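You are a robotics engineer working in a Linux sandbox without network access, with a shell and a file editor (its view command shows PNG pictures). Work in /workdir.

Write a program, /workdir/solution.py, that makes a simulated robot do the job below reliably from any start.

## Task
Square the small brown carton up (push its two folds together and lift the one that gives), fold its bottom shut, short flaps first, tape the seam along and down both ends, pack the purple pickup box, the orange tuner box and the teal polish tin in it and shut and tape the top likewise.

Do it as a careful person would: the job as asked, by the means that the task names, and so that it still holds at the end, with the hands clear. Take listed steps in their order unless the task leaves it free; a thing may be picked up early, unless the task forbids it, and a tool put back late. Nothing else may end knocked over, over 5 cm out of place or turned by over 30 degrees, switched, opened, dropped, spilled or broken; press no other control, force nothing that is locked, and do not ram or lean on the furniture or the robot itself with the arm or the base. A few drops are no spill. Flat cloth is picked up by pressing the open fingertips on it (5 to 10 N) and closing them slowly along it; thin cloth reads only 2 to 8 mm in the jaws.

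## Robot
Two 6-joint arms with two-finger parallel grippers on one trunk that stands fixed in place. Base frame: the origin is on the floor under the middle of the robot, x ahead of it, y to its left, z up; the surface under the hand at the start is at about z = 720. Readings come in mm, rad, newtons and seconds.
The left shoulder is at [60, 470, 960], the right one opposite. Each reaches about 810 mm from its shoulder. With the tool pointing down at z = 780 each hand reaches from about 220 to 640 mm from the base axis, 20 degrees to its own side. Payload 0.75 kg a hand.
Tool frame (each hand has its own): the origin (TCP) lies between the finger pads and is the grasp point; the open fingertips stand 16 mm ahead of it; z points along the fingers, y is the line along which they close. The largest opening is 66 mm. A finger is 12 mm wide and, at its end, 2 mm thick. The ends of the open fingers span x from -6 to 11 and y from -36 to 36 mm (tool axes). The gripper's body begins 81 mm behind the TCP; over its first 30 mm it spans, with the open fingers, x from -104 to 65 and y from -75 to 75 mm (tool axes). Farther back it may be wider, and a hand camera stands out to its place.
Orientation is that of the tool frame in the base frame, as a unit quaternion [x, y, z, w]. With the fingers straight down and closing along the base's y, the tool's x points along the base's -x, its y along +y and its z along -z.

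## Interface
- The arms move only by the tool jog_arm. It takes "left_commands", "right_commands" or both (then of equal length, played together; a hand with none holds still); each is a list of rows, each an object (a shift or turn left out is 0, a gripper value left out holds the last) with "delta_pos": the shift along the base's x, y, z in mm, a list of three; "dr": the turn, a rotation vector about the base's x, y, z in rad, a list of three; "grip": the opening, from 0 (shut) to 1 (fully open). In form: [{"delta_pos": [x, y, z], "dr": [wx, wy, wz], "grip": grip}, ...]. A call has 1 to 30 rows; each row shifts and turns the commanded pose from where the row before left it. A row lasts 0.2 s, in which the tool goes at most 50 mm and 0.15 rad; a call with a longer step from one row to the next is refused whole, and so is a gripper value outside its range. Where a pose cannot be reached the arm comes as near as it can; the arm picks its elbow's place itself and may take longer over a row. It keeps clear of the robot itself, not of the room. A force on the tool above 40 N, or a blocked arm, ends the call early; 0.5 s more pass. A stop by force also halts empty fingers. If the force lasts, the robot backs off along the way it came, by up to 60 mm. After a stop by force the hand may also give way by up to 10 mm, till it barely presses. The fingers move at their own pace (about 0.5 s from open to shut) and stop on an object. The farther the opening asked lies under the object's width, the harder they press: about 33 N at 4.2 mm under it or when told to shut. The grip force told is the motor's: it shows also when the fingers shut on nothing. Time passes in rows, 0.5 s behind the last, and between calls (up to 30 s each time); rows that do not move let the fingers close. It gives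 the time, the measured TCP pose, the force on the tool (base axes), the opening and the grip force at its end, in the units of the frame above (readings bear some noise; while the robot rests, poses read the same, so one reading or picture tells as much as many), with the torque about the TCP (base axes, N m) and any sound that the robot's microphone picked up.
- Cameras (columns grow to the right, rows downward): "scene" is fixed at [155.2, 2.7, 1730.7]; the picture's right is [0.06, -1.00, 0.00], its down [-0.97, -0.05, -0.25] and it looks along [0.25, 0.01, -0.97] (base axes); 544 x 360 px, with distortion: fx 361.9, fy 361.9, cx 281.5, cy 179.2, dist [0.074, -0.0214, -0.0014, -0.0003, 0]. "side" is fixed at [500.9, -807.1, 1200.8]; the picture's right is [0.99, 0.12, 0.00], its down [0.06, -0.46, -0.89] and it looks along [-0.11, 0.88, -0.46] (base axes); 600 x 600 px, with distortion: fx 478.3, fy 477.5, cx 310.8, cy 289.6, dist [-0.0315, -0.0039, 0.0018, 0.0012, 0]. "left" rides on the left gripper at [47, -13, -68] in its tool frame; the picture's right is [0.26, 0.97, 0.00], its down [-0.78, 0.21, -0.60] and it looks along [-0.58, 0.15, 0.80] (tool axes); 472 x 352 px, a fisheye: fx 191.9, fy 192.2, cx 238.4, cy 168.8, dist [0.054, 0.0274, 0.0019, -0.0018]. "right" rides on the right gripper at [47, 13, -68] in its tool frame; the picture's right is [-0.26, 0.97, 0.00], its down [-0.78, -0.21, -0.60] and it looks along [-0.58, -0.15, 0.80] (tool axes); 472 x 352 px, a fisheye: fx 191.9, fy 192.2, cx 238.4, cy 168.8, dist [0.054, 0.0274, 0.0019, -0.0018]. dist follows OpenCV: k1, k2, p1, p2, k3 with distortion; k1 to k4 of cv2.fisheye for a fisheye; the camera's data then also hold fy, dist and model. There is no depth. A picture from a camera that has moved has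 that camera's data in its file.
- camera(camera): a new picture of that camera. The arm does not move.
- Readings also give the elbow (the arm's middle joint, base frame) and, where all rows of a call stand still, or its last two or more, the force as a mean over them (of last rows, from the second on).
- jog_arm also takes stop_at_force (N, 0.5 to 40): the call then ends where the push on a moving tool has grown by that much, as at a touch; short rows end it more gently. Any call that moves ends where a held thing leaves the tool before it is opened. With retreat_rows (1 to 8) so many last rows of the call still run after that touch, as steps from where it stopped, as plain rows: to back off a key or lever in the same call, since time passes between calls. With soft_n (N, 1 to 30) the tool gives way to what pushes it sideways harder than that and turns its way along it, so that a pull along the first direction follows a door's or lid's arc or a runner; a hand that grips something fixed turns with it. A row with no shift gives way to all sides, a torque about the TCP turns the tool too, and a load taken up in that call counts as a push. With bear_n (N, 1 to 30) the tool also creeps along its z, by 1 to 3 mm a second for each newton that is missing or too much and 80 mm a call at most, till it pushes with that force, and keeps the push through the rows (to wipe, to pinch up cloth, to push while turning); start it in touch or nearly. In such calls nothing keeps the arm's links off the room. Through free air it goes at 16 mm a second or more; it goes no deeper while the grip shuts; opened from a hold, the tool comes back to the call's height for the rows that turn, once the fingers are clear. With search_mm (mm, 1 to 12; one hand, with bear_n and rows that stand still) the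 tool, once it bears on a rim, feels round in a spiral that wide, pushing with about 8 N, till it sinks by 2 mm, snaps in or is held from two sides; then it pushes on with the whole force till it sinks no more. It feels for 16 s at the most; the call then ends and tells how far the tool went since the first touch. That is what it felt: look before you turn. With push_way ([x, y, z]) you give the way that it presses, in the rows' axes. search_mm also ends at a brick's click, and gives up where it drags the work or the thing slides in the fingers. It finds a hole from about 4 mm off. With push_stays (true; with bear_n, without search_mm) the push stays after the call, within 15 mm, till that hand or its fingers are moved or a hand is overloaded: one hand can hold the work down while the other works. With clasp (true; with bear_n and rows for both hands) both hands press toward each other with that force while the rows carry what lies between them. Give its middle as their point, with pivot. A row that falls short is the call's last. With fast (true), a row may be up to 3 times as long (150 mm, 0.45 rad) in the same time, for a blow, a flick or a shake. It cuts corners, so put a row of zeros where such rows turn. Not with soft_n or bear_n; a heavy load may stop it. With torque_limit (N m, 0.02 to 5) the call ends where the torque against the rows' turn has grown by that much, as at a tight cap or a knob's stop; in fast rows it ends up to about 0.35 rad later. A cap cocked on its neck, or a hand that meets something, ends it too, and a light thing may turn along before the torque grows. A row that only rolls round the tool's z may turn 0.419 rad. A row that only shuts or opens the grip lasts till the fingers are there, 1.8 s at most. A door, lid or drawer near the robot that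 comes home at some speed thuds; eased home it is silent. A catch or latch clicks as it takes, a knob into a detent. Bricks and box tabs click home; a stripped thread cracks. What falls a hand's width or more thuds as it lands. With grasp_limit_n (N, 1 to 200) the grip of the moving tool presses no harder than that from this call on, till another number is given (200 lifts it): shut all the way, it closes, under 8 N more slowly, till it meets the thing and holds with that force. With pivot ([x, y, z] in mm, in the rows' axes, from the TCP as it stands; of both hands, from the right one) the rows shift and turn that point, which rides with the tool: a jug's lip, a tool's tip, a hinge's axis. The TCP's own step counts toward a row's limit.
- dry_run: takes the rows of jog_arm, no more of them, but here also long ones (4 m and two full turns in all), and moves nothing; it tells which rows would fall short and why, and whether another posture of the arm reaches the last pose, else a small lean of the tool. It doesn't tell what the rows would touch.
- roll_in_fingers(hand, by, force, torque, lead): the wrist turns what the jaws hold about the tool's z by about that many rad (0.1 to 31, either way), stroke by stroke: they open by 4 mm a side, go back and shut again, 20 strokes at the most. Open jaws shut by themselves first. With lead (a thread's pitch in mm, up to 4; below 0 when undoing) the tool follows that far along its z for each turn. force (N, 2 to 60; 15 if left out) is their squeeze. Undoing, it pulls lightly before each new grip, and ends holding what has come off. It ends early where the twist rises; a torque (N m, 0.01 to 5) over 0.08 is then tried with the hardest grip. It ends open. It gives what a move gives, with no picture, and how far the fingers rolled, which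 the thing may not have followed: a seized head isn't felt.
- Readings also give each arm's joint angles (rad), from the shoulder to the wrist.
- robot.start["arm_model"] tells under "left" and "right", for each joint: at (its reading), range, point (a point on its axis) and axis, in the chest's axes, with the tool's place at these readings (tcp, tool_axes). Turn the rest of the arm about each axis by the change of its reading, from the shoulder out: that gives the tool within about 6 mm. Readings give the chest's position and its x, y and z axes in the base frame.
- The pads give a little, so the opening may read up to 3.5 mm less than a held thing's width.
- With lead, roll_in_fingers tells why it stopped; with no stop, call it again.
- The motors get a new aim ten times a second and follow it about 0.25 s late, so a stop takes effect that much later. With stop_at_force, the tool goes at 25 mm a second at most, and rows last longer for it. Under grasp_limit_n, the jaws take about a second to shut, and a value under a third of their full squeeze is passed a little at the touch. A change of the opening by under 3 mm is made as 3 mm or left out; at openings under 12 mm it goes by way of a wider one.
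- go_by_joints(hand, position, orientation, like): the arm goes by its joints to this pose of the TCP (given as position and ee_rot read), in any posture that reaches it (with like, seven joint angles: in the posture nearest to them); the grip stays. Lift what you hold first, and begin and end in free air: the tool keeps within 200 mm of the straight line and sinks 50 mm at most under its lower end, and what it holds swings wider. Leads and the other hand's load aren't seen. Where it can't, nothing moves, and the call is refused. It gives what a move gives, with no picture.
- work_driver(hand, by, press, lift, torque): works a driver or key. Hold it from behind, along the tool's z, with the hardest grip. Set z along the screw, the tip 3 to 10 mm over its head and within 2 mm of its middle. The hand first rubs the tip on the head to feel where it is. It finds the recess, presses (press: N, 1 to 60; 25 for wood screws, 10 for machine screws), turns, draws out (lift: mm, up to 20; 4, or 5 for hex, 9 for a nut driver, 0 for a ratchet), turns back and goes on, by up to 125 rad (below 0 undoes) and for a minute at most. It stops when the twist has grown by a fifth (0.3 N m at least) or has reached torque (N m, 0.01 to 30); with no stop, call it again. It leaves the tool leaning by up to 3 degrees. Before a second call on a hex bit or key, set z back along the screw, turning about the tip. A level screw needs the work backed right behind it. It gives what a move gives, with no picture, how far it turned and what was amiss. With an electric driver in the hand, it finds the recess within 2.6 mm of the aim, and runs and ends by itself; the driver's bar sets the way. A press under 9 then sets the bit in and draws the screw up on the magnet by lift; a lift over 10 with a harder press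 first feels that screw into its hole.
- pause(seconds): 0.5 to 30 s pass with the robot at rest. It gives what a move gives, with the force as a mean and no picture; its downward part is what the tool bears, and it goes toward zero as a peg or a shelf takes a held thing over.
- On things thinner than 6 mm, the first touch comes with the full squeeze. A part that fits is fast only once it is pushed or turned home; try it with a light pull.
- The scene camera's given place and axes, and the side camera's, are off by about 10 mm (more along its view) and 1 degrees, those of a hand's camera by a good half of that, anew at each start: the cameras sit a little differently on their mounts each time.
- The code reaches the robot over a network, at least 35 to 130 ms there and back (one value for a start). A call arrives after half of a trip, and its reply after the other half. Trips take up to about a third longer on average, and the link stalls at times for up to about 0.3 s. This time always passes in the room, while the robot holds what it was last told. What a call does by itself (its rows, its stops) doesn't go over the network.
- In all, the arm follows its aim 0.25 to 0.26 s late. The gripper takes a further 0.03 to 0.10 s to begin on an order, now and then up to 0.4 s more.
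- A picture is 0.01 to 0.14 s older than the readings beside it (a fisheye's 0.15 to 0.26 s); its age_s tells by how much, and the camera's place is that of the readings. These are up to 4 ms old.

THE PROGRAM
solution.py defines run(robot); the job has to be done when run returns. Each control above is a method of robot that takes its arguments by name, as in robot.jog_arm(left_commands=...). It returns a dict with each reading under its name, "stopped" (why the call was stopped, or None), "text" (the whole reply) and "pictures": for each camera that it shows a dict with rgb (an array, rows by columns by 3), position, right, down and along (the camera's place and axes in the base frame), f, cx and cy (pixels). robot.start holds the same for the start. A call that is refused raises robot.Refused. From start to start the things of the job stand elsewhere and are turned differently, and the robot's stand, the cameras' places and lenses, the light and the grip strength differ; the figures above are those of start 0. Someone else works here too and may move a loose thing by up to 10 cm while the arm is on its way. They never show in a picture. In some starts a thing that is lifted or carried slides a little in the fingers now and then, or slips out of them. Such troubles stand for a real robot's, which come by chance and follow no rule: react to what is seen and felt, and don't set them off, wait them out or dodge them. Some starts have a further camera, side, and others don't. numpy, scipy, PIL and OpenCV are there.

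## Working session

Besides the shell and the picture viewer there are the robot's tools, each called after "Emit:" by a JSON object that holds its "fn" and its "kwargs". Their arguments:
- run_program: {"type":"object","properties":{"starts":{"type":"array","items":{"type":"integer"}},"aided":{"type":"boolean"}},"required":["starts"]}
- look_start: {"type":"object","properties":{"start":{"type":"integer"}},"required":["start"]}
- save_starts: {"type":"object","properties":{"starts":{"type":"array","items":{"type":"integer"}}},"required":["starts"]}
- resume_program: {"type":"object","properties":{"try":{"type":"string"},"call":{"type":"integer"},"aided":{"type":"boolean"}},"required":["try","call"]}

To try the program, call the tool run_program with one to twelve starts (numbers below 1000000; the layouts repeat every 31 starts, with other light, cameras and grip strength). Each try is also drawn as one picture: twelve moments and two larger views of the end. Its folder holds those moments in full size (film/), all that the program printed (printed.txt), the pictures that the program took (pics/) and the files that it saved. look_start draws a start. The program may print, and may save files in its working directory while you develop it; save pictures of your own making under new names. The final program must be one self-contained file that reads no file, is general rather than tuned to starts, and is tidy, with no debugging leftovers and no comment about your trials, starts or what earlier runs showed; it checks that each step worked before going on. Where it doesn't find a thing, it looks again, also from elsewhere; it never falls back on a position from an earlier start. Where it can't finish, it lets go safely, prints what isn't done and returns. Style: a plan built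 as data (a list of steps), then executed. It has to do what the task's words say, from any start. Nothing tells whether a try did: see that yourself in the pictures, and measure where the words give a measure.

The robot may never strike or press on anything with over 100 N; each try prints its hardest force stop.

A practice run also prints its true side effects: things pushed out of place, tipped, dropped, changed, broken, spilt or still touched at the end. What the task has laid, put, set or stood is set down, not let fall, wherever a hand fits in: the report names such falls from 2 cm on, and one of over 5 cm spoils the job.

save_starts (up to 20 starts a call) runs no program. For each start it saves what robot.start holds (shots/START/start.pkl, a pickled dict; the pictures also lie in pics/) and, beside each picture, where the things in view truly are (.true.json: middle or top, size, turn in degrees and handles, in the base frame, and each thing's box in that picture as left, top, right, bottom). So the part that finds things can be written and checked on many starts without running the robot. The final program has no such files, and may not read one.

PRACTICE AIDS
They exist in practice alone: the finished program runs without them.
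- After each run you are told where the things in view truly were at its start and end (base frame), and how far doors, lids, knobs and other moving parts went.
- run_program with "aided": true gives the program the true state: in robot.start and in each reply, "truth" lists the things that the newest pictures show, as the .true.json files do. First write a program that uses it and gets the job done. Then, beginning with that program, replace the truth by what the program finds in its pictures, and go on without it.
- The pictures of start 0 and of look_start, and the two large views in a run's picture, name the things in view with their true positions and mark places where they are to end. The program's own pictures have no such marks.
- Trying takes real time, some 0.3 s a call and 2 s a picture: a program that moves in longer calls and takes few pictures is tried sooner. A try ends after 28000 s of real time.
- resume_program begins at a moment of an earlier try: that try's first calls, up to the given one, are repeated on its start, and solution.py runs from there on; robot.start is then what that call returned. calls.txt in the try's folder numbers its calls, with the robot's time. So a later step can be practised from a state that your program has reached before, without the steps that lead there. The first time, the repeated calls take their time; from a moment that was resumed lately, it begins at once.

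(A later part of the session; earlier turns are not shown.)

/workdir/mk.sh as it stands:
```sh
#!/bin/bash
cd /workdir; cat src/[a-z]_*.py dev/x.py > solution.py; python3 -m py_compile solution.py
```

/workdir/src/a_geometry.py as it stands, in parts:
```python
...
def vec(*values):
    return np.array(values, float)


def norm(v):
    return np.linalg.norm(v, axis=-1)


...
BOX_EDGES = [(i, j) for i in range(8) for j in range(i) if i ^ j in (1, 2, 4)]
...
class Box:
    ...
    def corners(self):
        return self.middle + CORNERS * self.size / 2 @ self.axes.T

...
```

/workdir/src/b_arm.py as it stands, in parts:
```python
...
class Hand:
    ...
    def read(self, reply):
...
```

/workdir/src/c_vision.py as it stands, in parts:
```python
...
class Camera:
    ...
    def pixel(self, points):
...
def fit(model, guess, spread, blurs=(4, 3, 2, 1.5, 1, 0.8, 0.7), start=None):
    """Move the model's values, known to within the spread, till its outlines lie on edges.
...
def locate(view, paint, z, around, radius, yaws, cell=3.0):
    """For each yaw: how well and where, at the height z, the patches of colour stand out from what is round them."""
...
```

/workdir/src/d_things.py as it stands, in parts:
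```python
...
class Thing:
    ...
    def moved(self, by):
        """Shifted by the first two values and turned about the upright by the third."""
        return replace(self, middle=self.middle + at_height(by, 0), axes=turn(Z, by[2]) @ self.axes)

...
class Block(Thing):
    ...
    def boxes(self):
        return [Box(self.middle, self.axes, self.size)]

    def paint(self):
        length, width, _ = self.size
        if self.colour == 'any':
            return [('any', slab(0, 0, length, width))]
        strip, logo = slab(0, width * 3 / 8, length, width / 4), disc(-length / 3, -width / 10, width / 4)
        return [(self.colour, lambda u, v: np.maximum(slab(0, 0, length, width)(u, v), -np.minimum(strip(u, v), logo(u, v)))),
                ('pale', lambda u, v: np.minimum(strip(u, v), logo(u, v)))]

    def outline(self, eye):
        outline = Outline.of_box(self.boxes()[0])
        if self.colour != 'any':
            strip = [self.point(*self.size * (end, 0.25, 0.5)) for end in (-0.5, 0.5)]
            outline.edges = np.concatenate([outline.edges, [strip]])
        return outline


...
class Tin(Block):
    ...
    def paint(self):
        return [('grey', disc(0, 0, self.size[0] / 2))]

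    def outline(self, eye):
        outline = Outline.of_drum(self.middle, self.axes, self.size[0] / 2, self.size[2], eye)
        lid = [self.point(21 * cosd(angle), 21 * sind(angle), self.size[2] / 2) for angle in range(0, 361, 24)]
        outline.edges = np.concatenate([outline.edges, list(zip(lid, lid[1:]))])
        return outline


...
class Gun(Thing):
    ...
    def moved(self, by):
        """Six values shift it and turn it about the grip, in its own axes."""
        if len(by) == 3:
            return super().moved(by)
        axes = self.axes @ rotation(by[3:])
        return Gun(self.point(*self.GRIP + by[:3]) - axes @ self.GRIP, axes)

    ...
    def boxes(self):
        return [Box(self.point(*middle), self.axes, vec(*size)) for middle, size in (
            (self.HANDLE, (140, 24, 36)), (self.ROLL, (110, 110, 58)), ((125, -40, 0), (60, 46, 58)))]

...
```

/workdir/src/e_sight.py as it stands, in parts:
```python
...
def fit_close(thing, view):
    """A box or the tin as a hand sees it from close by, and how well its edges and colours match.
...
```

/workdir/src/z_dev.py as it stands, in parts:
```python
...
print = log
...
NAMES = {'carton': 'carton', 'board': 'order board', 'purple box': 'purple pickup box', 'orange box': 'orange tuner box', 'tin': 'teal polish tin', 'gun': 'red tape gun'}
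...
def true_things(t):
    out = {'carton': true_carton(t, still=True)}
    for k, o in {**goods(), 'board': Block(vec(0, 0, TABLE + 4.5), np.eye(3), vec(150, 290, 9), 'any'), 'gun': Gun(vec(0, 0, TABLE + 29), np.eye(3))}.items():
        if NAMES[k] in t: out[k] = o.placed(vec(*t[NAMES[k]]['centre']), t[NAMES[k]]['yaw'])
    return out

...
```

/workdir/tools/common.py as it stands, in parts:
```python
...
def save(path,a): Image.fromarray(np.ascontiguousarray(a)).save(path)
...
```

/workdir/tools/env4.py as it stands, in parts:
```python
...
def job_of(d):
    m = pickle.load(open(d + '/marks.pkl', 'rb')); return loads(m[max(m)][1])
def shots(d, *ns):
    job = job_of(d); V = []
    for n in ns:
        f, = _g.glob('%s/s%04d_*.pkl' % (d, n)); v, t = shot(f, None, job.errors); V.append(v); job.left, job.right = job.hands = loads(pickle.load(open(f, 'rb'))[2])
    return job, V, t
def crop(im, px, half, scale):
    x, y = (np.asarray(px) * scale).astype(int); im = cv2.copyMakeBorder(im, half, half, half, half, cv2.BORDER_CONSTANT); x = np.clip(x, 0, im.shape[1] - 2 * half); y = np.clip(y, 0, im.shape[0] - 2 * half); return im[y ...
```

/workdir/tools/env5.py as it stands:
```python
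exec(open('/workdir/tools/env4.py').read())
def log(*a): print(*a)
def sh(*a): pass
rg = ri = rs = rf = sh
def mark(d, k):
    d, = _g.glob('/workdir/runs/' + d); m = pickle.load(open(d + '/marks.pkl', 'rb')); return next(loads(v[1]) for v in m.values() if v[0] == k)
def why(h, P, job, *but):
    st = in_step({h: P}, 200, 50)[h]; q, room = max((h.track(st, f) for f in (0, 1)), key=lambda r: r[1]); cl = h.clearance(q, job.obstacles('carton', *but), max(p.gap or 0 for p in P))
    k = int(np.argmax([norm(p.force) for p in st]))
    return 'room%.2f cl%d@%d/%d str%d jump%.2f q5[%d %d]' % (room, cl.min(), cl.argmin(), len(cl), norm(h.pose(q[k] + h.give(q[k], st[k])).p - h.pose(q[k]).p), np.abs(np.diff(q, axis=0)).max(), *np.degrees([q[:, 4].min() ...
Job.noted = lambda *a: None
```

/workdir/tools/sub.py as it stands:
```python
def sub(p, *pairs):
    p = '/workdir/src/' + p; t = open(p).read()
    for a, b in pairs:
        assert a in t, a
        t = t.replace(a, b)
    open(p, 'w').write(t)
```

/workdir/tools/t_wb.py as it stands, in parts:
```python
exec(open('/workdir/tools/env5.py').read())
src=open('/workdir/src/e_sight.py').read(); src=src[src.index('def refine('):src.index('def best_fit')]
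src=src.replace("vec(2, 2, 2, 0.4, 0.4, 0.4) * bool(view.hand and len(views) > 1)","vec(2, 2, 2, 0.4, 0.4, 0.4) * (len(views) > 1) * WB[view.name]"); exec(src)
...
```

```bash
cd /workdir && awk '$1>=60 && $1<=160' runs/094_start116/log.txt | cut -c1-200 | head -40; echo; awk '$1>=500 && $1<=575' runs/094_start132/log.txt | cut -c1-200 | grep -v "look carton" | head -30; echo; awk '$1>=500 && $1<=560' runs/094_start150/log.txt | cut -c1-200 | head -30
```

```text
62 slid to [400 -240 726] -102 r e[-4 8 0] f[6 -1 10] C[393 -237 726] d-103 th2
66  look carton m0.75 n145 err [0 0 0] th0 C[392 -238 727] d-103 th2
70  look carton m0.74 n93 err [0 0 0] th0 C[392 -238 726] d-103 th2
78  ! left hand out of reach, approached as far as the arm can: row 2 (row 2: joint 2 at its end (1 is at the shoulder); short by 8.0 mm and 0.017 rad)
79  ! left hand out of reach, approached as far as the arm can: row 11 (row 11: joint 2 at its end (1 is at the shoulder); short by 7.0 mm and 0.035 rad)
80  ! left hand out of reach, approached as far as the arm can: row 1 (row 1: joint 2 at its end (1 is at the shoulder); short by 12.0 mm and 0.07 rad)
80 square the carton up: a pose was out of reach
80 TROUBLE [('square_up', 1643), ('lay_out', 1633), ('drag', 1585), ('settle', 383)] 
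84  l e[0 0 1] f[-2 4 4] r e[0 0 0] f[-7 -5 19] o65 C[405 -250 727] d-68 th2
92  look carton m0.66 n141 err [0 0 0] th0 C[404 -250 726] d-68 th2
92  best [418.8 -257.5 -70] 0.4 now 1.1
94  look carton m0.71 n102 err [0 -1 0] th0 C[403 -250 726] d-68 th2
100 slid to [415 -262 726] -68 r e[1 3 0] f[-8 4 19] o65 C[414 -258 726] d-67 th2
104  look carton m0.72 n140 err [1 -1 1] th0 C[412 -259 726] d-67 th2
110  look carton m0.65 n278 err [0 0 0] th0 C[412 -260 726] d-67 th2
118 down [0 0 -2.5] [0 0 4.8] l e[0 0 0] f[1 1 0] o40 r e[0 -1 -2] f[4 -1 -1] o40 C[412 -260 726] d-67 th2
119 ramp l e[0 -2 0] f[2 -5 20] o40 r e[-1 -1 -2] f[4 -1 -2] o40 C[408 -251 726] d-66 th2
120 ramp l e[0 -3 0] f[-3 6 11] o40 r e[-2 0 -1] f[5 -6 -1] o40 C[406 -251 726] d-66 th2
121 ramp l e[-1 -2 0] f[-6 12 8] o40 r e[-2 0 -1] f[8 -12 -1] o40 C[405 -251 726] d-67 th2
122 ramp l e[-1 -2 0] f[-7 15 11] o40 r e[-2 -1 -1] f[9 -19 0] o40 C[405 -251 726] d-67 th2
123 ramp l e[-1 -2 0] f[-6 15 11] o40 r e[-3 -1 -1] f[11 -20 -2] o40 C[404 -251 726] d-67 th2
124 th14 l tip[4 0] e[2 0] f[-21 6] r tip[2 -1] e[-1 3] f[18 1] z [4 4] near 4 th15 x-1
125 th38 l tip[3 0] e[2 0] f[-1 20] r tip[2 -1] e[0 1] f[7 0] z [4 4] near 4 th39 x-1
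127 th131 l tip[2 -1] e[4 -5] f[-9 -1] r tip[1 12] e[-8 2] f[4 1] z [3 122] near 122 th135 x-1
134  look carton m0.52 n115 err [-3 7 0] th-8 C[403 -232 793] d-65 th87
134 == 2 stand it on end t295
140  look carton m0.39 n224 err [-3 7 0] th-8 C[403 -231 793] d-66 th87
140 stand it on end: the carton has moved
140 TROUBLE [('stand_up', 1710), ('check', 1419)] 
144  l e[1 -4 11] f[1 0 0] r e[-6 0 -6] f[0 0 0] o40 C[403 -231 793] d-66 th87
151  look carton m0.52 n115 err [-3 7 0] th-8 C[403 -232 793] d-65 th87
157  look carton m0.41 n230 err [-3 7 0] th-8 C[403 -231 793] d-66 th87

500 again r e[1 0 0] f[1 0 5] o55 in [32 2 12] C [11 1] z [724.0, 768.0] tilt 4 dy-2 C[418 -193] d-53 
501 at end r e[-1 1 -1] f[-3 -1 -1] o55 in [33 2 15] C [48 2] z [723.0, 792.0] tilt 20 dy-1 C[423 -201] d-51 
502 open r e[-1 1 -1] f[-2 -2 1] o66 in [35 2 27] C [51 5] z [727.0, 767.0] tilt 0 dy0 C[424 -201] d-51 
508  look purple m0.73 n32 err [1 1 0]
508 == 9 pack the orange box t965
512  look orange m0.72 n87 err [-4 0 1]
516  look orange m0.74 n87 err [-4 0 0]
516  spot [340 45 230] 180 0 0 0.09
519  close orange box 0.73 [-10 9 0]
522 astride l e[9 -8 20] f[1 1 23] o66 in [-2 -11 30] C [-314 233] z [728.0, 786.0] tilt 16 dy1 C[423 -202] d-51 
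522 pack the orange box: a finger has landed on the orange box
522 TROUBLE [('pack', 2560), ('pass_on', 2514), ('pick', 2467)] [(496, 'purple pickup box')]
527  l e[9 -8 20] f[1 1 23] r e[-2 1 -6] f[2 0 1] C[423 -202 772] d-51 th87 B[90 0 90 90]
537  look orange m0.76 n86 err [-3 1 1]
541  look orange m0.74 n86 err [-4 1 1]
541  spot [340 45 230] 180 0 0 0.10
544  close orange box 0.75 [-10 9 0]
547 astride l e[11 -8 20] f[0 0 23] o66 in [0 -10 29] C [-315 233] z [728.0, 786.0] tilt 17 dy1 C[423 -202] d-51 
547 pack the orange box: a finger has landed on the orange box
547 TROUBLE [('pack', 2560), ('pass_on', 2514), ('pick', 2467)] [(496, 'purple pickup box')]
552  l e[12 -8 20] f[0 0 22] r e[-1 2 -10] f[-1 0 0] C[423 -202 772] d-51 th87 B[90 0 90 90]
562  look orange m0.74 n88 err [-4 0 1]
566  look orange m0.74 n88 err [-4 1 1]
566  spot [340 45 230] 180 0 0 0.13
569  close orange box 1.08 [0 0 0]
573 astride l e[-3 -1 1] f[0 0 1] o66 in [-4 -5 16] C [-324 231] z [729.0, 774.0] tilt 0 dy1 C[423 -202] d-51 
574 held l e[-3 -1 0] f[0 0 6] o49 in [-5 -3 15] C [-327 231] z [729.0, 774.0] tilt 0 dy-1 C[423 -202] d-51 

501  look purple m0.75 n82 err [1 0 -1]
505  close purple box 1.55 [1 1 0]
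508 astride r e[0 -1 0] f[-2 -3 2] o66 in [26 2 5] C [-246 18] z [720.0, 760.0] tilt 0 dy0 C[418 -189] d-52 
509 held r e[0 0 0] f[-2 -4 3] o54 in [27 0 5] C [-245 19] z [720.0, 760.0] tilt 0 dy-1 C[418 -189] d-52 
512 over r e[0 0 -1] f[0 0 -2] o54 in [26 0 8] C [13 5] z [906.0, 948.0] tilt 1 dy0 C[418 -189] d-52 
514 inside r e[-1 2 0] f[-4 -3 -2] o54 in [26 2 7] C [10 4] z [793.0, 835.0] tilt 1 dy0 C[418 -189] d-52 
516 down r e[-4 2 -2] f[0 0 -1] o54 in [26 2 7] C [8 2] z [732.0, 774.0] tilt 1 dy0 C[418 -189] d-52 
517 open r e[-4 2 -2] f[-1 -1 1] o66 in [29 3 14] C [6 2] z [724.0, 767.0] tilt 4 dy-2 C[418 -190] d-52 
520 again r e[0 0 -1] f[2 2 0] o55 in [28 2 13] C [7 2] z [724.0, 767.0] tilt 4 dy-1 C[418 -190] d-52 
521  ! stopped in row 11 (right hand): the held thing left the tool; the commanded pose is now the measured one 
521 pack the purple box: stopped in row 11 (right hand): the held thing left the tool; the commanded pose is now the measured one
521 TROUBLE [('pack', 2578), ('shove_to_end', 2546), ('move', 369), ('send', 364)] 
526  l e[0 0 0] f[0 -1 0] r e[0 0 0] f[0 0 0] o0 C[425 -199 772] d-55 th87
533  look carton m0.68 n239 err [-1 2 0] th0 [0 -1 -1 2] C[410 -203 772] d-49 th87
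534  look purple m0.28 n28 err [-31 50 14]
534 == 9 pack the orange box t1000
538  look orange m0.69 n129 err [2 -1 -1]
542  look orange m0.71 n129 err [2 -1 -1]
542  spot [301 -8 41] 0 0 0 0.14
545  close orange box 1.15 [1 0 0]
549 astride l e[0 3 -1] f[0 1 2] o66 in [1 -3 14] C [-260 271] z [729.0, 774.0] tilt 0 dy1 C[411 -203] d-49 
550 held l e[-1 2 -2] f[-2 0 4] o49 in [1 1 13] C [-261 273] z [729.0, 774.0] tilt 0 dy0 C[411 -203] d-49 
554 low l e[-3 1 -3] f[1 -4 -4] o49 in [-2 3 11] C [-225 42] z [728.0, 778.0] tilt 3 dy1 C[411 -203] d-49 
557 down l e[2 -2 3] f[-2 6 4] o49 in [-1 3 11] C [-223 42] z [720.0, 767.0] tilt 2 dy0 C[411 -203] d-49 
558 open l e[0 -3 1] f[-1 3 0] o66 in [-3 3 12] C [-223 42] z [720.0, 765.0] tilt 0 dy1 C[411 -203] d-49 
```

```bash
cd /workdir && ls -t tools /tmp/*.py | head -30; grep -l near.pkl tools/* /tmp/*.py; cat tools/env4.py | head -40; grep -h " close " runs/094_start*/log.txt | awk '{print $(NF-3)}' | sort -n | tr '\n' ' '; echo; grep -hE "look (purple|orange|tin) m[0-9.]+ n([0-9]|[1-5][0-9]) " runs/09[34]_start*/log.txt | cut -d' ' -f4- | sort | tr '\n' ';'
```

```text
/tmp/t1.py
/tmp/e2.py
/tmp/e1.py
/tmp/t.py
/tmp/a.py
/tmp/e.py
/tmp/t3.py
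/tmp/t2.py
/tmp/f.py
/tmp/e4.py
/tmp/s.py
/tmp/e3.py
/tmp/v.py
/tmp/p.py
/tmp/m.py
/tmp/o.py
/tmp/g.py

tools:
packs.py
t_pl.py
t_wb.py
t_fc.py
t_sf4.py
t_set2.py
t_sf2.py
t_sf3.py
t_set.py
t_fk.py
t_near5.py
tools/t_near.py
tools/t_near2.py
tools/t_near3.py
tools/t_near4.py
exec(open('/workdir/tools/env2.py').read())
_z = open('/workdir/src/z_dev.py').read()
exec(_z[_z.index('def true_carton'):_z.index('def true_things')]); exec(_z[_z.index('def gun_true'):_z.index('def true_gun')])
def job_of(d):
    m = pickle.load(open(d + '/marks.pkl', 'rb')); return loads(m[max(m)][1])
def shots(d, *ns):
    job = job_of(d); V = []
    for n in ns:
        f, = _g.glob('%s/s%04d_*.pkl' % (d, n)); v, t = shot(f, None, job.errors); V.append(v); job.left, job.right = job.hands = loads(pickle.load(open(f, 'rb'))[2])
    return job, V, t
def crop(im, px, half, scale):
    x, y = (np.asarray(px) * scale).astype(int); im = cv2.copyMakeBorder(im, half, half, half, half, cv2.BORDER_CONSTANT); x = np.clip(x, 0, im.shape[1] - 2 * half); y = np.clip(y, 0, im.shape[0] - 2 * half); return im[y:y + 2 * half, x:x + 2 * half]
0.73 0.75 1.01 1.08 1.09 1.10 1.11 1.14 1.14 1.15 1.15 1.20 1.20 1.20 1.22 1.22 1.23 1.23 1.23 1.23 1.23 1.24 1.26 1.27 1.27 1.29 1.29 1.29 1.30 1.31 1.31 1.31 1.32 1.32 1.32 1.32 1.33 1.33 1.33 1.33 1.35 1.35 1.35 1.36 1.36 1.37 1.37 1.37 1.37 1.37 1.38 1.38 1.38 1.39 1.39 1.40 1.40 1.40 1.42 1.44 1.45 1.45 1.46 1.46 1.47 1.48 1.49 1.50 1.50 1.50 1.50 1.52 1.52 1.53 1.55 1.55 1.56 1.62 
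orange m0.50 n17 err [3 -3 -5];orange m0.51 n14 err [0 -10 3];orange m0.58 n26 err [4 -1 -5];orange m0.63 n50 err [0 -7 -1];orange m0.63 n50 err [0 -7 -1];orange m0.65 n59 err [1 0 0];orange m0.65 n59 err [1 0 0];orange m0.66 n34 err [-2 -1 0];orange m0.67 n40 err [2 -1 -1];orange m0.67 n40 err [2 -2 -1];orange m0.67 n43 err [2 0 0];orange m0.69 n32 err [4 1 -1];orange m0.69 n37 err [1 -1 0];orange m0.69 n9 err [-2 2 -5];orange m0.70 n12 err [0 -1 -3];orange m0.70 n32 err [4 1 0];orange m0.70 n37 err [1 -1 0];orange m0.70 n43 err [2 0 0];orange m0.70 n52 err [2 -2 -1];orange m0.70 n52 err [2 -2 -1];orange m0.70 n58 err [2 1 0];orange m0.71 n12 err [2 0 0];orange m0.72 n32 err [0 0 0];orange m0.72 n44 err [1 0 0];orange m0.72 n55 err [1 -2 1];orange m0.72 n55 err [1 -2 1];orange m0.72 n58 err [2 1 0];orange m0.73 n21 err [2 0 0];orange m0.73 n29 err [-1 -1 -1];orange m0.73 n43 err [1 0 0];orange m0.73 n45 err [0 -1 1];orange m0.74 n34 err [-2 -1 1];orange m0.74 n57 err [1 -1 1];orange m0.74 n57 err [1 -1 1];orange m0.75 n15 err [0 -3 -2];orange m0.75 n20 err [1 2 -1];orange m0.75 n43 err [2 0 0];orange m0.76 n17 err [-2 0 -2];orange m0.76 n19 err [1 0 -2];orange m0.76 n20 err [1 1 -4];orange m0.76 n21 err [2 -1 -3];orange m0.76 n36 err [0 -1 0];orange m0.77 n35 err [0 -1 1];orange m0.77 n37 err [-1 -1 0];orange m0.77 n55 err [-2 0 0];orange m0.78 n26 err [0 0 -2];orange m0.78 n51 err [0 -2 1];orange m0.79 n26 err [0 -1 0];orange m0.79 n34 err [-2 0 0];orange m0.79 n38 err [-1 0 0];orange m0.79 n41 err [1 0 0];orange m0.79 n51 err [0 -2 1];orange m0.80 n35 err [-2 0 1];orange m0.80 n35 err [0 -1 1];orange m0.80 n37 err [-1 -1 0];orange m0.80 n38 err [-1 0 1];orange m0.80 n41 err [1 0 0];orange m0.82 n18 err [0 1 -1];orange m0.82 n22 err [1 2 -2];orange m0.82 n58 err [-3 1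 0];orange m0.82 n58 err [-3 1 0];orange m0.85 n41 err [1 0 0];orange m0.86 n42 err [1 0 0];orange m0.86 n42 err [1 0 0];orange m0.88 n12 err [0 1 -1];orange m0.88 n41 err [1 1 0];orange m0.92 n19 err [1 0 0];purple m0.28 n28 err [-31 50 14];purple m0.34 n32 err [-6 8 0];purple m0.64 n30 err [0 0 1];purple m0.65 n32 err [0 0 1];purple m0.66 n32 err [-1 0 -1];purple m0.67 n31 err [3 0 2];purple m0.68 n31 err [3 0 1];purple m0.70 n25 err [0 2 -1];purple m0.70 n25 err [0 2 -1];purple m0.70 n26 err [1 -1 -1];purple m0.71 n32 err [-1 0 0];purple m0.72 n42 err [0 -1 0];purple m0.72 n51 err [2 0 -1];purple m0.73 n32 err [-1 1 -1];purple m0.73 n32 err [1 1 0];purple m0.73 n34 err [-1 1 1];purple m0.73 n43 err [2 0 1];purple m0.73 n43 err [2 0 1];purple m0.73 n48 err [1 0 0];purple m0.74 n34 err [-1 1 1];purple m0.74 n34 err [-1 1 1];purple m0.74 n34 err [-1 1 1];purple m0.74 n34 err [-1 1 1];purple m0.74 n34 err [0 1 1];purple m0.74 n51 err [2 0 0];purple m0.74 n59 err [-4 1 0];purple m0.75 n20 err [-2 -2 0];purple m0.75 n34 err [-1 1 1];purple m0.75 n48 err [2 0 0];purple m0.75 n51 err [-3 1 0];purple m0.75 n51 err [-3 1 0];purple m0.75 n59 err [-4 1 -1];purple m0.76 n28 err [0 0 0];purple m0.76 n32 err [-1 1 0];purple m0.76 n52 err [-3 0 0];purple m0.77 n41 err [3 -1 -1];purple m0.77 n51 err [-2 1 1];purple m0.77 n52 err [-2 0 0];purple m0.78 n34 err [0 1 -2];purple m0.78 n34 err [0 1 1];purple m0.78 n51 err [-3 1 0];purple m0.78 n52 err [-2 0 0];purple m0.78 n52 err [-4 -1 0];purple m0.79 n28 err [-2 0 0];purple m0.79 n35 err [0 0 0];purple m0.80 n19 err [-5 -4 -1];purple m0.80 n32 err [-1 1 0];purple m0.80 n38 err [2 -1 -1];purple m0.80 n40 err [-1 0 1];purple m0.80 n40 err [-1 0 1];purple m0.81 n32 err [-1 1 -1];purple m0.81 n35 err [0 0 0];purple m0.81 n38 err [-1 0 1];purple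 m0.81 n41 err [2 -2 -1];purple m0.82 n14 err [0 -1 0];purple m0.82 n41 err [3 0 -2];purple m0.84 n38 err [0 1 0];purple m0.84 n38 err [0 1 1];purple m0.85 n43 err [1 0 0];purple m0.86 n43 err [3 0 -1];purple m0.86 n44 err [1 -1 0];purple m0.86 n44 err [1 0 0];purple m0.87 n43 err [1 0 0];purple m0.87 n43 err [1 0 0];purple m0.87 n44 err [1 0 0];purple m0.88 n44 err [1 -1 0];purple m0.89 n43 err [1 0 0];purple m0.90 n43 err [1 0 0];tin m0.44 n41 err [3 0 0];tin m0.48 n31 err [-8 5 0];tin m0.50 n33 err [-3 -3 0];tin m0.51 n28 err [0 -9 0];tin m0.51 n43 err [-2 3 0];tin m0.51 n43 err [-2 3 0];tin m0.52 n41 err [-1 -2 0];tin m0.53 n41 err [-2 -3 0];tin m0.53 n43 err [4 -3 0];tin m0.54 n37 err [-3 -7 0];tin m0.54 n43 err [-1 0 0];tin m0.55 n33 err [-7 2 0];tin m0.55 n43 err [8 0 0];tin m0.56 n38 err [-2 -1 0];tin m0.56 n43 err [0 -5 0];tin m0.57 n43 err [-2 0 0];tin m0.58 n14 err [1 1 0];tin m0.58 n42 err [0 -1 0];tin m0.59 n43 err [-2 0 0];tin m0.59 n43 err [2 -1 0];tin m0.59 n47 err [-1 0 0];tin m0.59 n48 err [1 -1 0];tin m0.59 n54 err [0 1 0];tin m0.60 n30 err [0 2 0];tin m0.60 n48 err [0 0 0];tin m0.61 n48 err [-1 0 0];tin m0.61 n59 err [1 0 0];tin m0.62 n42 err [1 -1 0];tin m0.62 n43 err [3 0 0];tin m0.62 n54 err [0 0 0];tin m0.66 n39 err [1 -3 0];tin m0.66 n39 err [1 -3 0];tin m0.66 n40 err [0 3 0];tin m0.66 n59 err [1 0 0];tin m0.67 n37 err [0 1 0];tin m0.67 n39 err [-1 0 0];tin m0.67 n39 err [-1 0 0];tin m0.67 n41 err [3 -1 0];tin m0.67 n41 err [3 -1 0];tin m0.68 n31 err [-1 1 0];tin m0.70 n14 err [2 4 0];tin m0.73 n37 err [-1 1 0];tin m0.73 n39 err [0 -1 0];tin m0.76 n39 err [-1 -1 0];tin m0.77 n37 err [-1 2 0];tin m0.77 n39 err [-1 -1 0];tin m0.78 n41 err [-1 0 0];tin m0.79 n41 err [0 1 0];tin m0.81 n41 err [1 0 0];tin m0.81 n41 err [1 0 0];tin m0.81 n41 err [2 0 0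];tin m0.82 n41 err [2 0 0];
```

```bash
cd /workdir && grep -n "def shot" -A8 tools/env*.py | head -30; grep -n "def fit" -A32 src/c_vision.py; grep -n "def locate" -A28 src/c_vision.py
```

```text
tools/env2.py:44:def shot(f, H=None, errors=None):
tools/env2.py-45-    p, t, h = pickle.load(open(f, 'rb')); h = loads(h); name = f[:-4].split('_')[-1]
tools/env2.py-46-    if H:
tools/env2.py-47-        for a, b in zip(H, h): a.joints, a.gap = b.joints - b.zero_error + a.zero_error, b.gap
tools/env2.py-48-    return view_of(p, name, H or h, (errors or {}).get(name, np.zeros(6))), t
tools/env2.py-49-SURVEYS = sorted(_g.glob('/workdir/runs/06[12]_*'))
tools/env2.py-50-def last_truth(d): return pickle.load(open(sorted(_g.glob(d + '/s*.pkl'))[-1], 'rb'))[1]
--
tools/env4.py:6:def shots(d, *ns):
tools/env4.py-7-    job = job_of(d); V = []
tools/env4.py-8-    for n in ns:
tools/env4.py-9-        f, = _g.glob('%s/s%04d_*.pkl' % (d, n)); v, t = shot(f, None, job.errors); V.append(v); job.left, job.right = job.hands = loads(pickle.load(open(f, 'rb'))[2])
tools/env4.py-10-    return job, V, t
tools/env4.py-11-def crop(im, px, half, scale):
tools/env4.py-12-    x, y = (np.asarray(px) * scale).astype(int); im = cv2.copyMakeBorder(im, half, half, half, half, cv2.BORDER_CONSTANT); x = np.clip(x, 0, im.shape[1] - 2 * half); y = np.clip(y, 0, im.shape[0] - 2 * half); return im[y:y + 2 * half, x:x + 2 * half]
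199:def fit(model, guess, spread, blurs=(4, 3, 2, 1.5, 1, 0.8, 0.7), start=None):
200-    """Move the model's values, known to within the spread, till its outlines lie on edges.
201-
202-    The model gives a list of (view, camera, outline) for any values. The blurs, in pixels, narrow round by round."""
203-    guess, spread = np.array(guess, float), np.array(spread, float)
204-    values, free = np.array(guess if start is None else start, float), np.flatnonzero(spread)
205-    for blur in blurs:
206-        nudged = [model(values + np.eye(len(values))[i] * spread[i] * 0.01) for i in free]
207-        offsets = np.linspace(-1, 1, 4 * int(2.5 * blur + 1) + 1) * int(2.5 * blur + 1)
208-        normal, pull, found = np.eye(len(free)), (guess - values)[free] / spread[free], [np.zeros(0)]
209-        for k, (view, camera, outline) in enumerate(model(values)):
210-            which, share, pixels, normals = outline.pieces(view, camera)
211-            if not len(which):
212-                continue
213-            likely = view.edge_strength(pixels, normals, offsets) * np.exp(-0.5 * (offsets / blur) ** 2)
214-            total = likely.sum(1)
215-            miss = likely @ offsets / (total + 1e-9)
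216-            slope = np.array([((m[k][1].pixel(m[k][2].points(which, share)) - pixels) * normals).sum(1) * 100
217-                              for m in nudged]).T
218-            weight = total / (total + 0.25) / (blur ** 2 + 0.5)
219-            normal, pull = normal + slope.T @ (slope * weight[:, None]), pull + slope.T @ (weight * miss)
220-            found.append(np.minimum(total, 1))
221-        values[free] += np.linalg.solve(normal, pull) * spread[free]
222-    found, doubt = np.concatenate(found), np.zeros(len(values))
223-    doubt[free] = np.sqrt(np.diag(np.linalg.inv(normal))) * spread[free]
224-    score = np.log((found + 0.15) / 0.4).sum() - 0.5 * (((values - guess)[free] / spread[free]) ** 2).sum()
225-    return Fit(values, found.sum() / max(len(found), 1), len(found), doubt, score)
226-
227-
228-def slab(a, b, length, width):
229-    """The distance from a rectangle in a thing's top, below zero inside it."""
230-    return lambda u, v: np.maximum(np.abs(u - a) - length / 2, np.abs(v - b) - width / 2)
231-
237:def locate(view, paint, z, around, radius, yaws, cell=3.0):
238-    """For each yaw: how well and where, at the height z, the patches of colour stand out from what is round them."""
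239-    reach = np.arange(-70, 71) * cell
240-    u, v = np.meshgrid(reach, reach)
241-    half = int(max(np.hypot(u, v)[shape(u, v) < 15].max() for _, shape in paint) / cell) + 1
242-    u, v = np.meshgrid(*[np.arange(-half, half + 1) * cell] * 2)
243-    x, y = np.meshgrid(*[np.arange(-int(radius / cell) - half, int(radius / cell) + half + 1) * cell] * 2)
244-    pixels = view.camera.pixel(at_height(around, z) + x[..., None] * X + y[..., None] * Y)
245-    maps = {name: (sample(view.colours[name], pixels) - 0.15) * sample(view.usable, pixels) for name, _ in paint}
246-    peaks = []
247-    for yaw in yaws:
248-        score = 0
249-        for name, shape in paint:
250-            d = shape(u * cosd(yaw) + v * sind(yaw), v * cosd(yaw) - u * sind(yaw))
251-            inside, ring = d < 0, (d > 2) & (d < 15)
252-            kernel = (inside / inside.sum() - ring / ring.sum()) / len(paint)
253-            score = score + cv2.matchTemplate(maps[name], kernel.astype(np.float32), cv2.TM_CCORR)
254-        row, column = np.unravel_index(score.argmax(), score.shape)
255-        peaks.append((score[row, column], yaw, at_height(around, z) + vec(x[0, column + half], y[row + half, 0], 0)))
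256-    return peaks
```

```bash
cd /workdir && cat > tools/t_close.py <<'EOF'
exec(open('/workdir/tools/env5.py').read())
import sys
from PIL import Image
def cands(thing, view):
    def model(by):
        camera = view.camera.moved([0, 0, by[3], 0, 0, 0])
        return [(view, camera, thing.moved(by[:3]).outline(camera.place))]
    starts = product(range(-10, 11, 5), range(-10, 11, 5), [0], (-5, 2, 9))
    res = sorted((fit(model, np.zeros(4), (8, 8, 3, 6), start=start) for start in starts), key=lambda r: -r.score); out = []
    for r in res:
        if all(norm(r.values - o[0].values) > 2 for o in out) and len(out) < 5:
            found = thing.moved(r.values[:3]); top = found.middle[2] + found.size[2] / 2 - r.values[3]
            out.append((r, locate(view, found.paint(), top, found.middle, 0, [found.yaw], 2.5)[0][0]))
    return out
d = '/workdir/runs/094_start132'; job = job_of(d); ims = []
for n in (519, 544, 569):
    _, (v,), T = shots(d, n); t = true_things(T)['orange box']; t.middle = t.middle + job.shift0 + vec(-4, 0, 0); t.middle[2] = 751.5
    C = cands(t, v)
    print(n, *['%s s%.0f m%.2f c%.2f |' % (r.values.round(), r.score, r.match, c) for r, c in C])
    im = cv2.resize(v.rgb, None, fx=2, fy=2, interpolation=cv2.INTER_CUBIC)
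    for (r, c), col in zip(C[:2], ((255, 0, 0), (0, 255, 0))):
        cam = v.camera.moved([0, 0, r.values[3], 0, 0, 0]); K = t.moved(r.values[:3]).boxes()[0].corners()
        for a, b in K[BOX_EDGES]:
            P = cam.pixel(np.linspace(a, b, 8)) * 2; cv2.polylines(im, [P.astype(np.int32)], False, col, 1)
    ims.append(crop(im, v.camera.pixel(t.middle), 170, 2))
Image.fromarray(np.hstack(ims)).save('/workdir/view/m.png')
EOF
OMP_NUM_THREADS=1 python3 tools/t_close.py
```

```text
519 [-10.   9.   0.   4.] s36 m0.58 c0.15 | [ 0.  0. -0.  2.] s33 m0.54 c0.52 | [11. -7.  0.  2.] s30 m0.57 c0.04 | [-10.   9.   0.  -6.] s24 m0.48 c0.11 | [11. -8.  0.  5.] s18 m0.53 c0.03 |
544 [-10.   9.   0.   2.] s40 m0.59 c0.14 | [ 0.  1. -0.  1.] s35 m0.55 c0.52 | [-10.   9.   0.   6.] s31 m0.55 c0.14 | [11. -7.  0.  2.] s27 m0.56 c0.04 | [-10.   9.   0.  -2.] s27 m0.53 c0.13 |
569 [-0.  1. -0.  1.] s42 m0.56 c0.52 | [-10.   9.   0.   2.] s41 m0.57 c0.14 | [-10.   9.   0.  -5.] s33 m0.53 c0.12 | [-0.  1.  0. -9.] s33 m0.59 c0.39 | [11. -7.  1.  2.] s28 m0.56 c0.04 |
```

View /workdir/view/m.png

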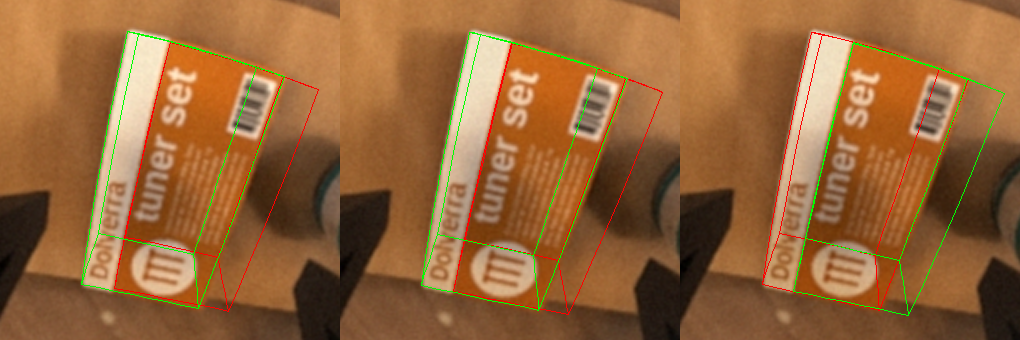

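```bash
cd /workdir && cat > /tmp/e2.py <<'EOF'
exec(open('/workdir/tools/sub.py').read())
sub('e_sight.py',('''    starts = product(range(-10, 11, 5), range(-10, 11, 5), [0], (-5, 2, 9))
    result = max((fit(model, np.zeros(4), (8, 8, 3, 6), start=start) for start in starts), key=lambda result: result.score)
    found = thing.moved(result.values[:3])
    top = found.middle[2] + found.size[2] / 2 - result.values[3]
    return found, result.match + locate(view, found.paint(), top, found.middle, 0, [found.yaw], 2.5)[0][0]
''','''    def rated(start):
        result = fit(model, np.zeros(4), (8, 8, 3, 6), start=start)
        found = thing.moved(result.values[:3])
        top = found.middle[2] + found.size[2] / 2 - result.values[3]
        colours = locate(view, found.paint(), top, found.middle, 0, [found.yaw], 2.5)[0][0]
        return result.score + 80 * colours, found, result.match + colours

    return max(map(rated, product(range(-10, 11, 5), range(-10, 11, 5), [0], (-5, 2, 9))), key=lambda found: found[0])[1:]
'''))
EOF
python3 /tmp/e2.py; ./mk.sh; cat > tools/t_close2.py <<'EOF'
exec(open('/workdir/tools/env5.py').read())
import sys, time
def old(thing, view):
    def model(by):
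        camera = view.camera.moved([0, 0, by[3], 0, 0, 0])
        return [(view, camera, thing.moved(by[:3]).outline(camera.place))]
    return thing.moved(max((fit(model, np.zeros(4), (8, 8, 3, 6), start=s) for s in product(range(-10, 11, 5), range(-10, 11, 5), [0], (-5, 2, 9))), key=lambda r: r.score).values[:3])
rng = np.random.default_rng(int(sys.argv[1]))
for d in sorted(_g.glob('/workdir/runs/094_start*'))[int(sys.argv[1])::2]:
    job = job_of(d); out = []
    for l in open(d + '/log.txt'):
        m = re.match(r'(\d+) +close (.*?) (\d\.\d+)', l)
        if not m: continue
        _, (v,), T = shots(d, int(m[1])); t = true_things(T)[m[2]]; t.middle = t.middle + job.shift0; t.middle[2] = T[NAMES[m[2]]]['centre'][2]
        g = t.moved([*rng.normal(0, 3, 2), rng.normal(0, 1)])
        f, q = fit_close(g, v); o = old(g, v)
        out.append('%s%.2f/%d/%d' % (m[2][0], q, norm(f.middle - t.middle), norm(o.middle - t.middle)))
    print(d[-3:], *out, flush=True)
EOF
(OMP_NUM_THREADS=1 python3 tools/t_close2.py 0 & OMP_NUM_THREADS=1 python3 tools/t_close2.py 1; wait)
```

```text
116 p1.25/1/1 p1.45/1/1 o1.25/4/4 o1.25/1/1 t1.32/1/1 t1.41/1/1
110 p1.40/2/2 p1.37/1/1 p1.29/1/1 p1.28/1/1 o1.20/1/1 o1.11/0/0 o1.21/2/2 o1.15/1/1 t1.63/1/1 t1.36/2/2
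121 p1.56/1/1 p1.29/0/0 o1.23/2/2 o1.20/0/0 t1.51/1/1 t1.34/0/0
120 p1.52/2/2 p1.16/9/9 o1.29/5/5 o1.17/8/8 t1.56/8/8 t1.33/6/6
123 p1.33/5/5 p1.32/4/4 o1.16/6/6 o1.28/4/4 t1.44/7/7 t1.26/3/3
122 p1.50/0/0 p1.44/2/2 o1.34/2/2 o1.29/3/3 t1.49/0/0 t1.36/1/1
132 p1.39/4/4 p1.32/1/1 o1.06/3/3 o1.05/3/16 o1.07/4/4 o1.21/1/1 t1.30/6/6 t1.36/2/2
125 p1.38/1/1 p1.50/1/1 o1.12/2/2 o1.37/2/2 t1.39/1/1 t1.42/1/1
138 p1.47/1/1 p1.48/0/0 o1.18/0/1 o1.23/1/1 t1.52/1/1 t1.18/5/5
137 p1.49/2/2 p1.44/3/3 o1.28/2/2 o1.24/2/2 t1.37/3/3 t1.36/3/3
t96 p1.36/2/2 o1.09/1/1 o1.02/3/3 t1.33/2/2 t1.35/1/1
150 p1.34/2/2 p1.53/2/2 p1.52/2/2 o1.19/3/3 o1.36/1/1 t1.49/0/0 t1.38/1/1
```

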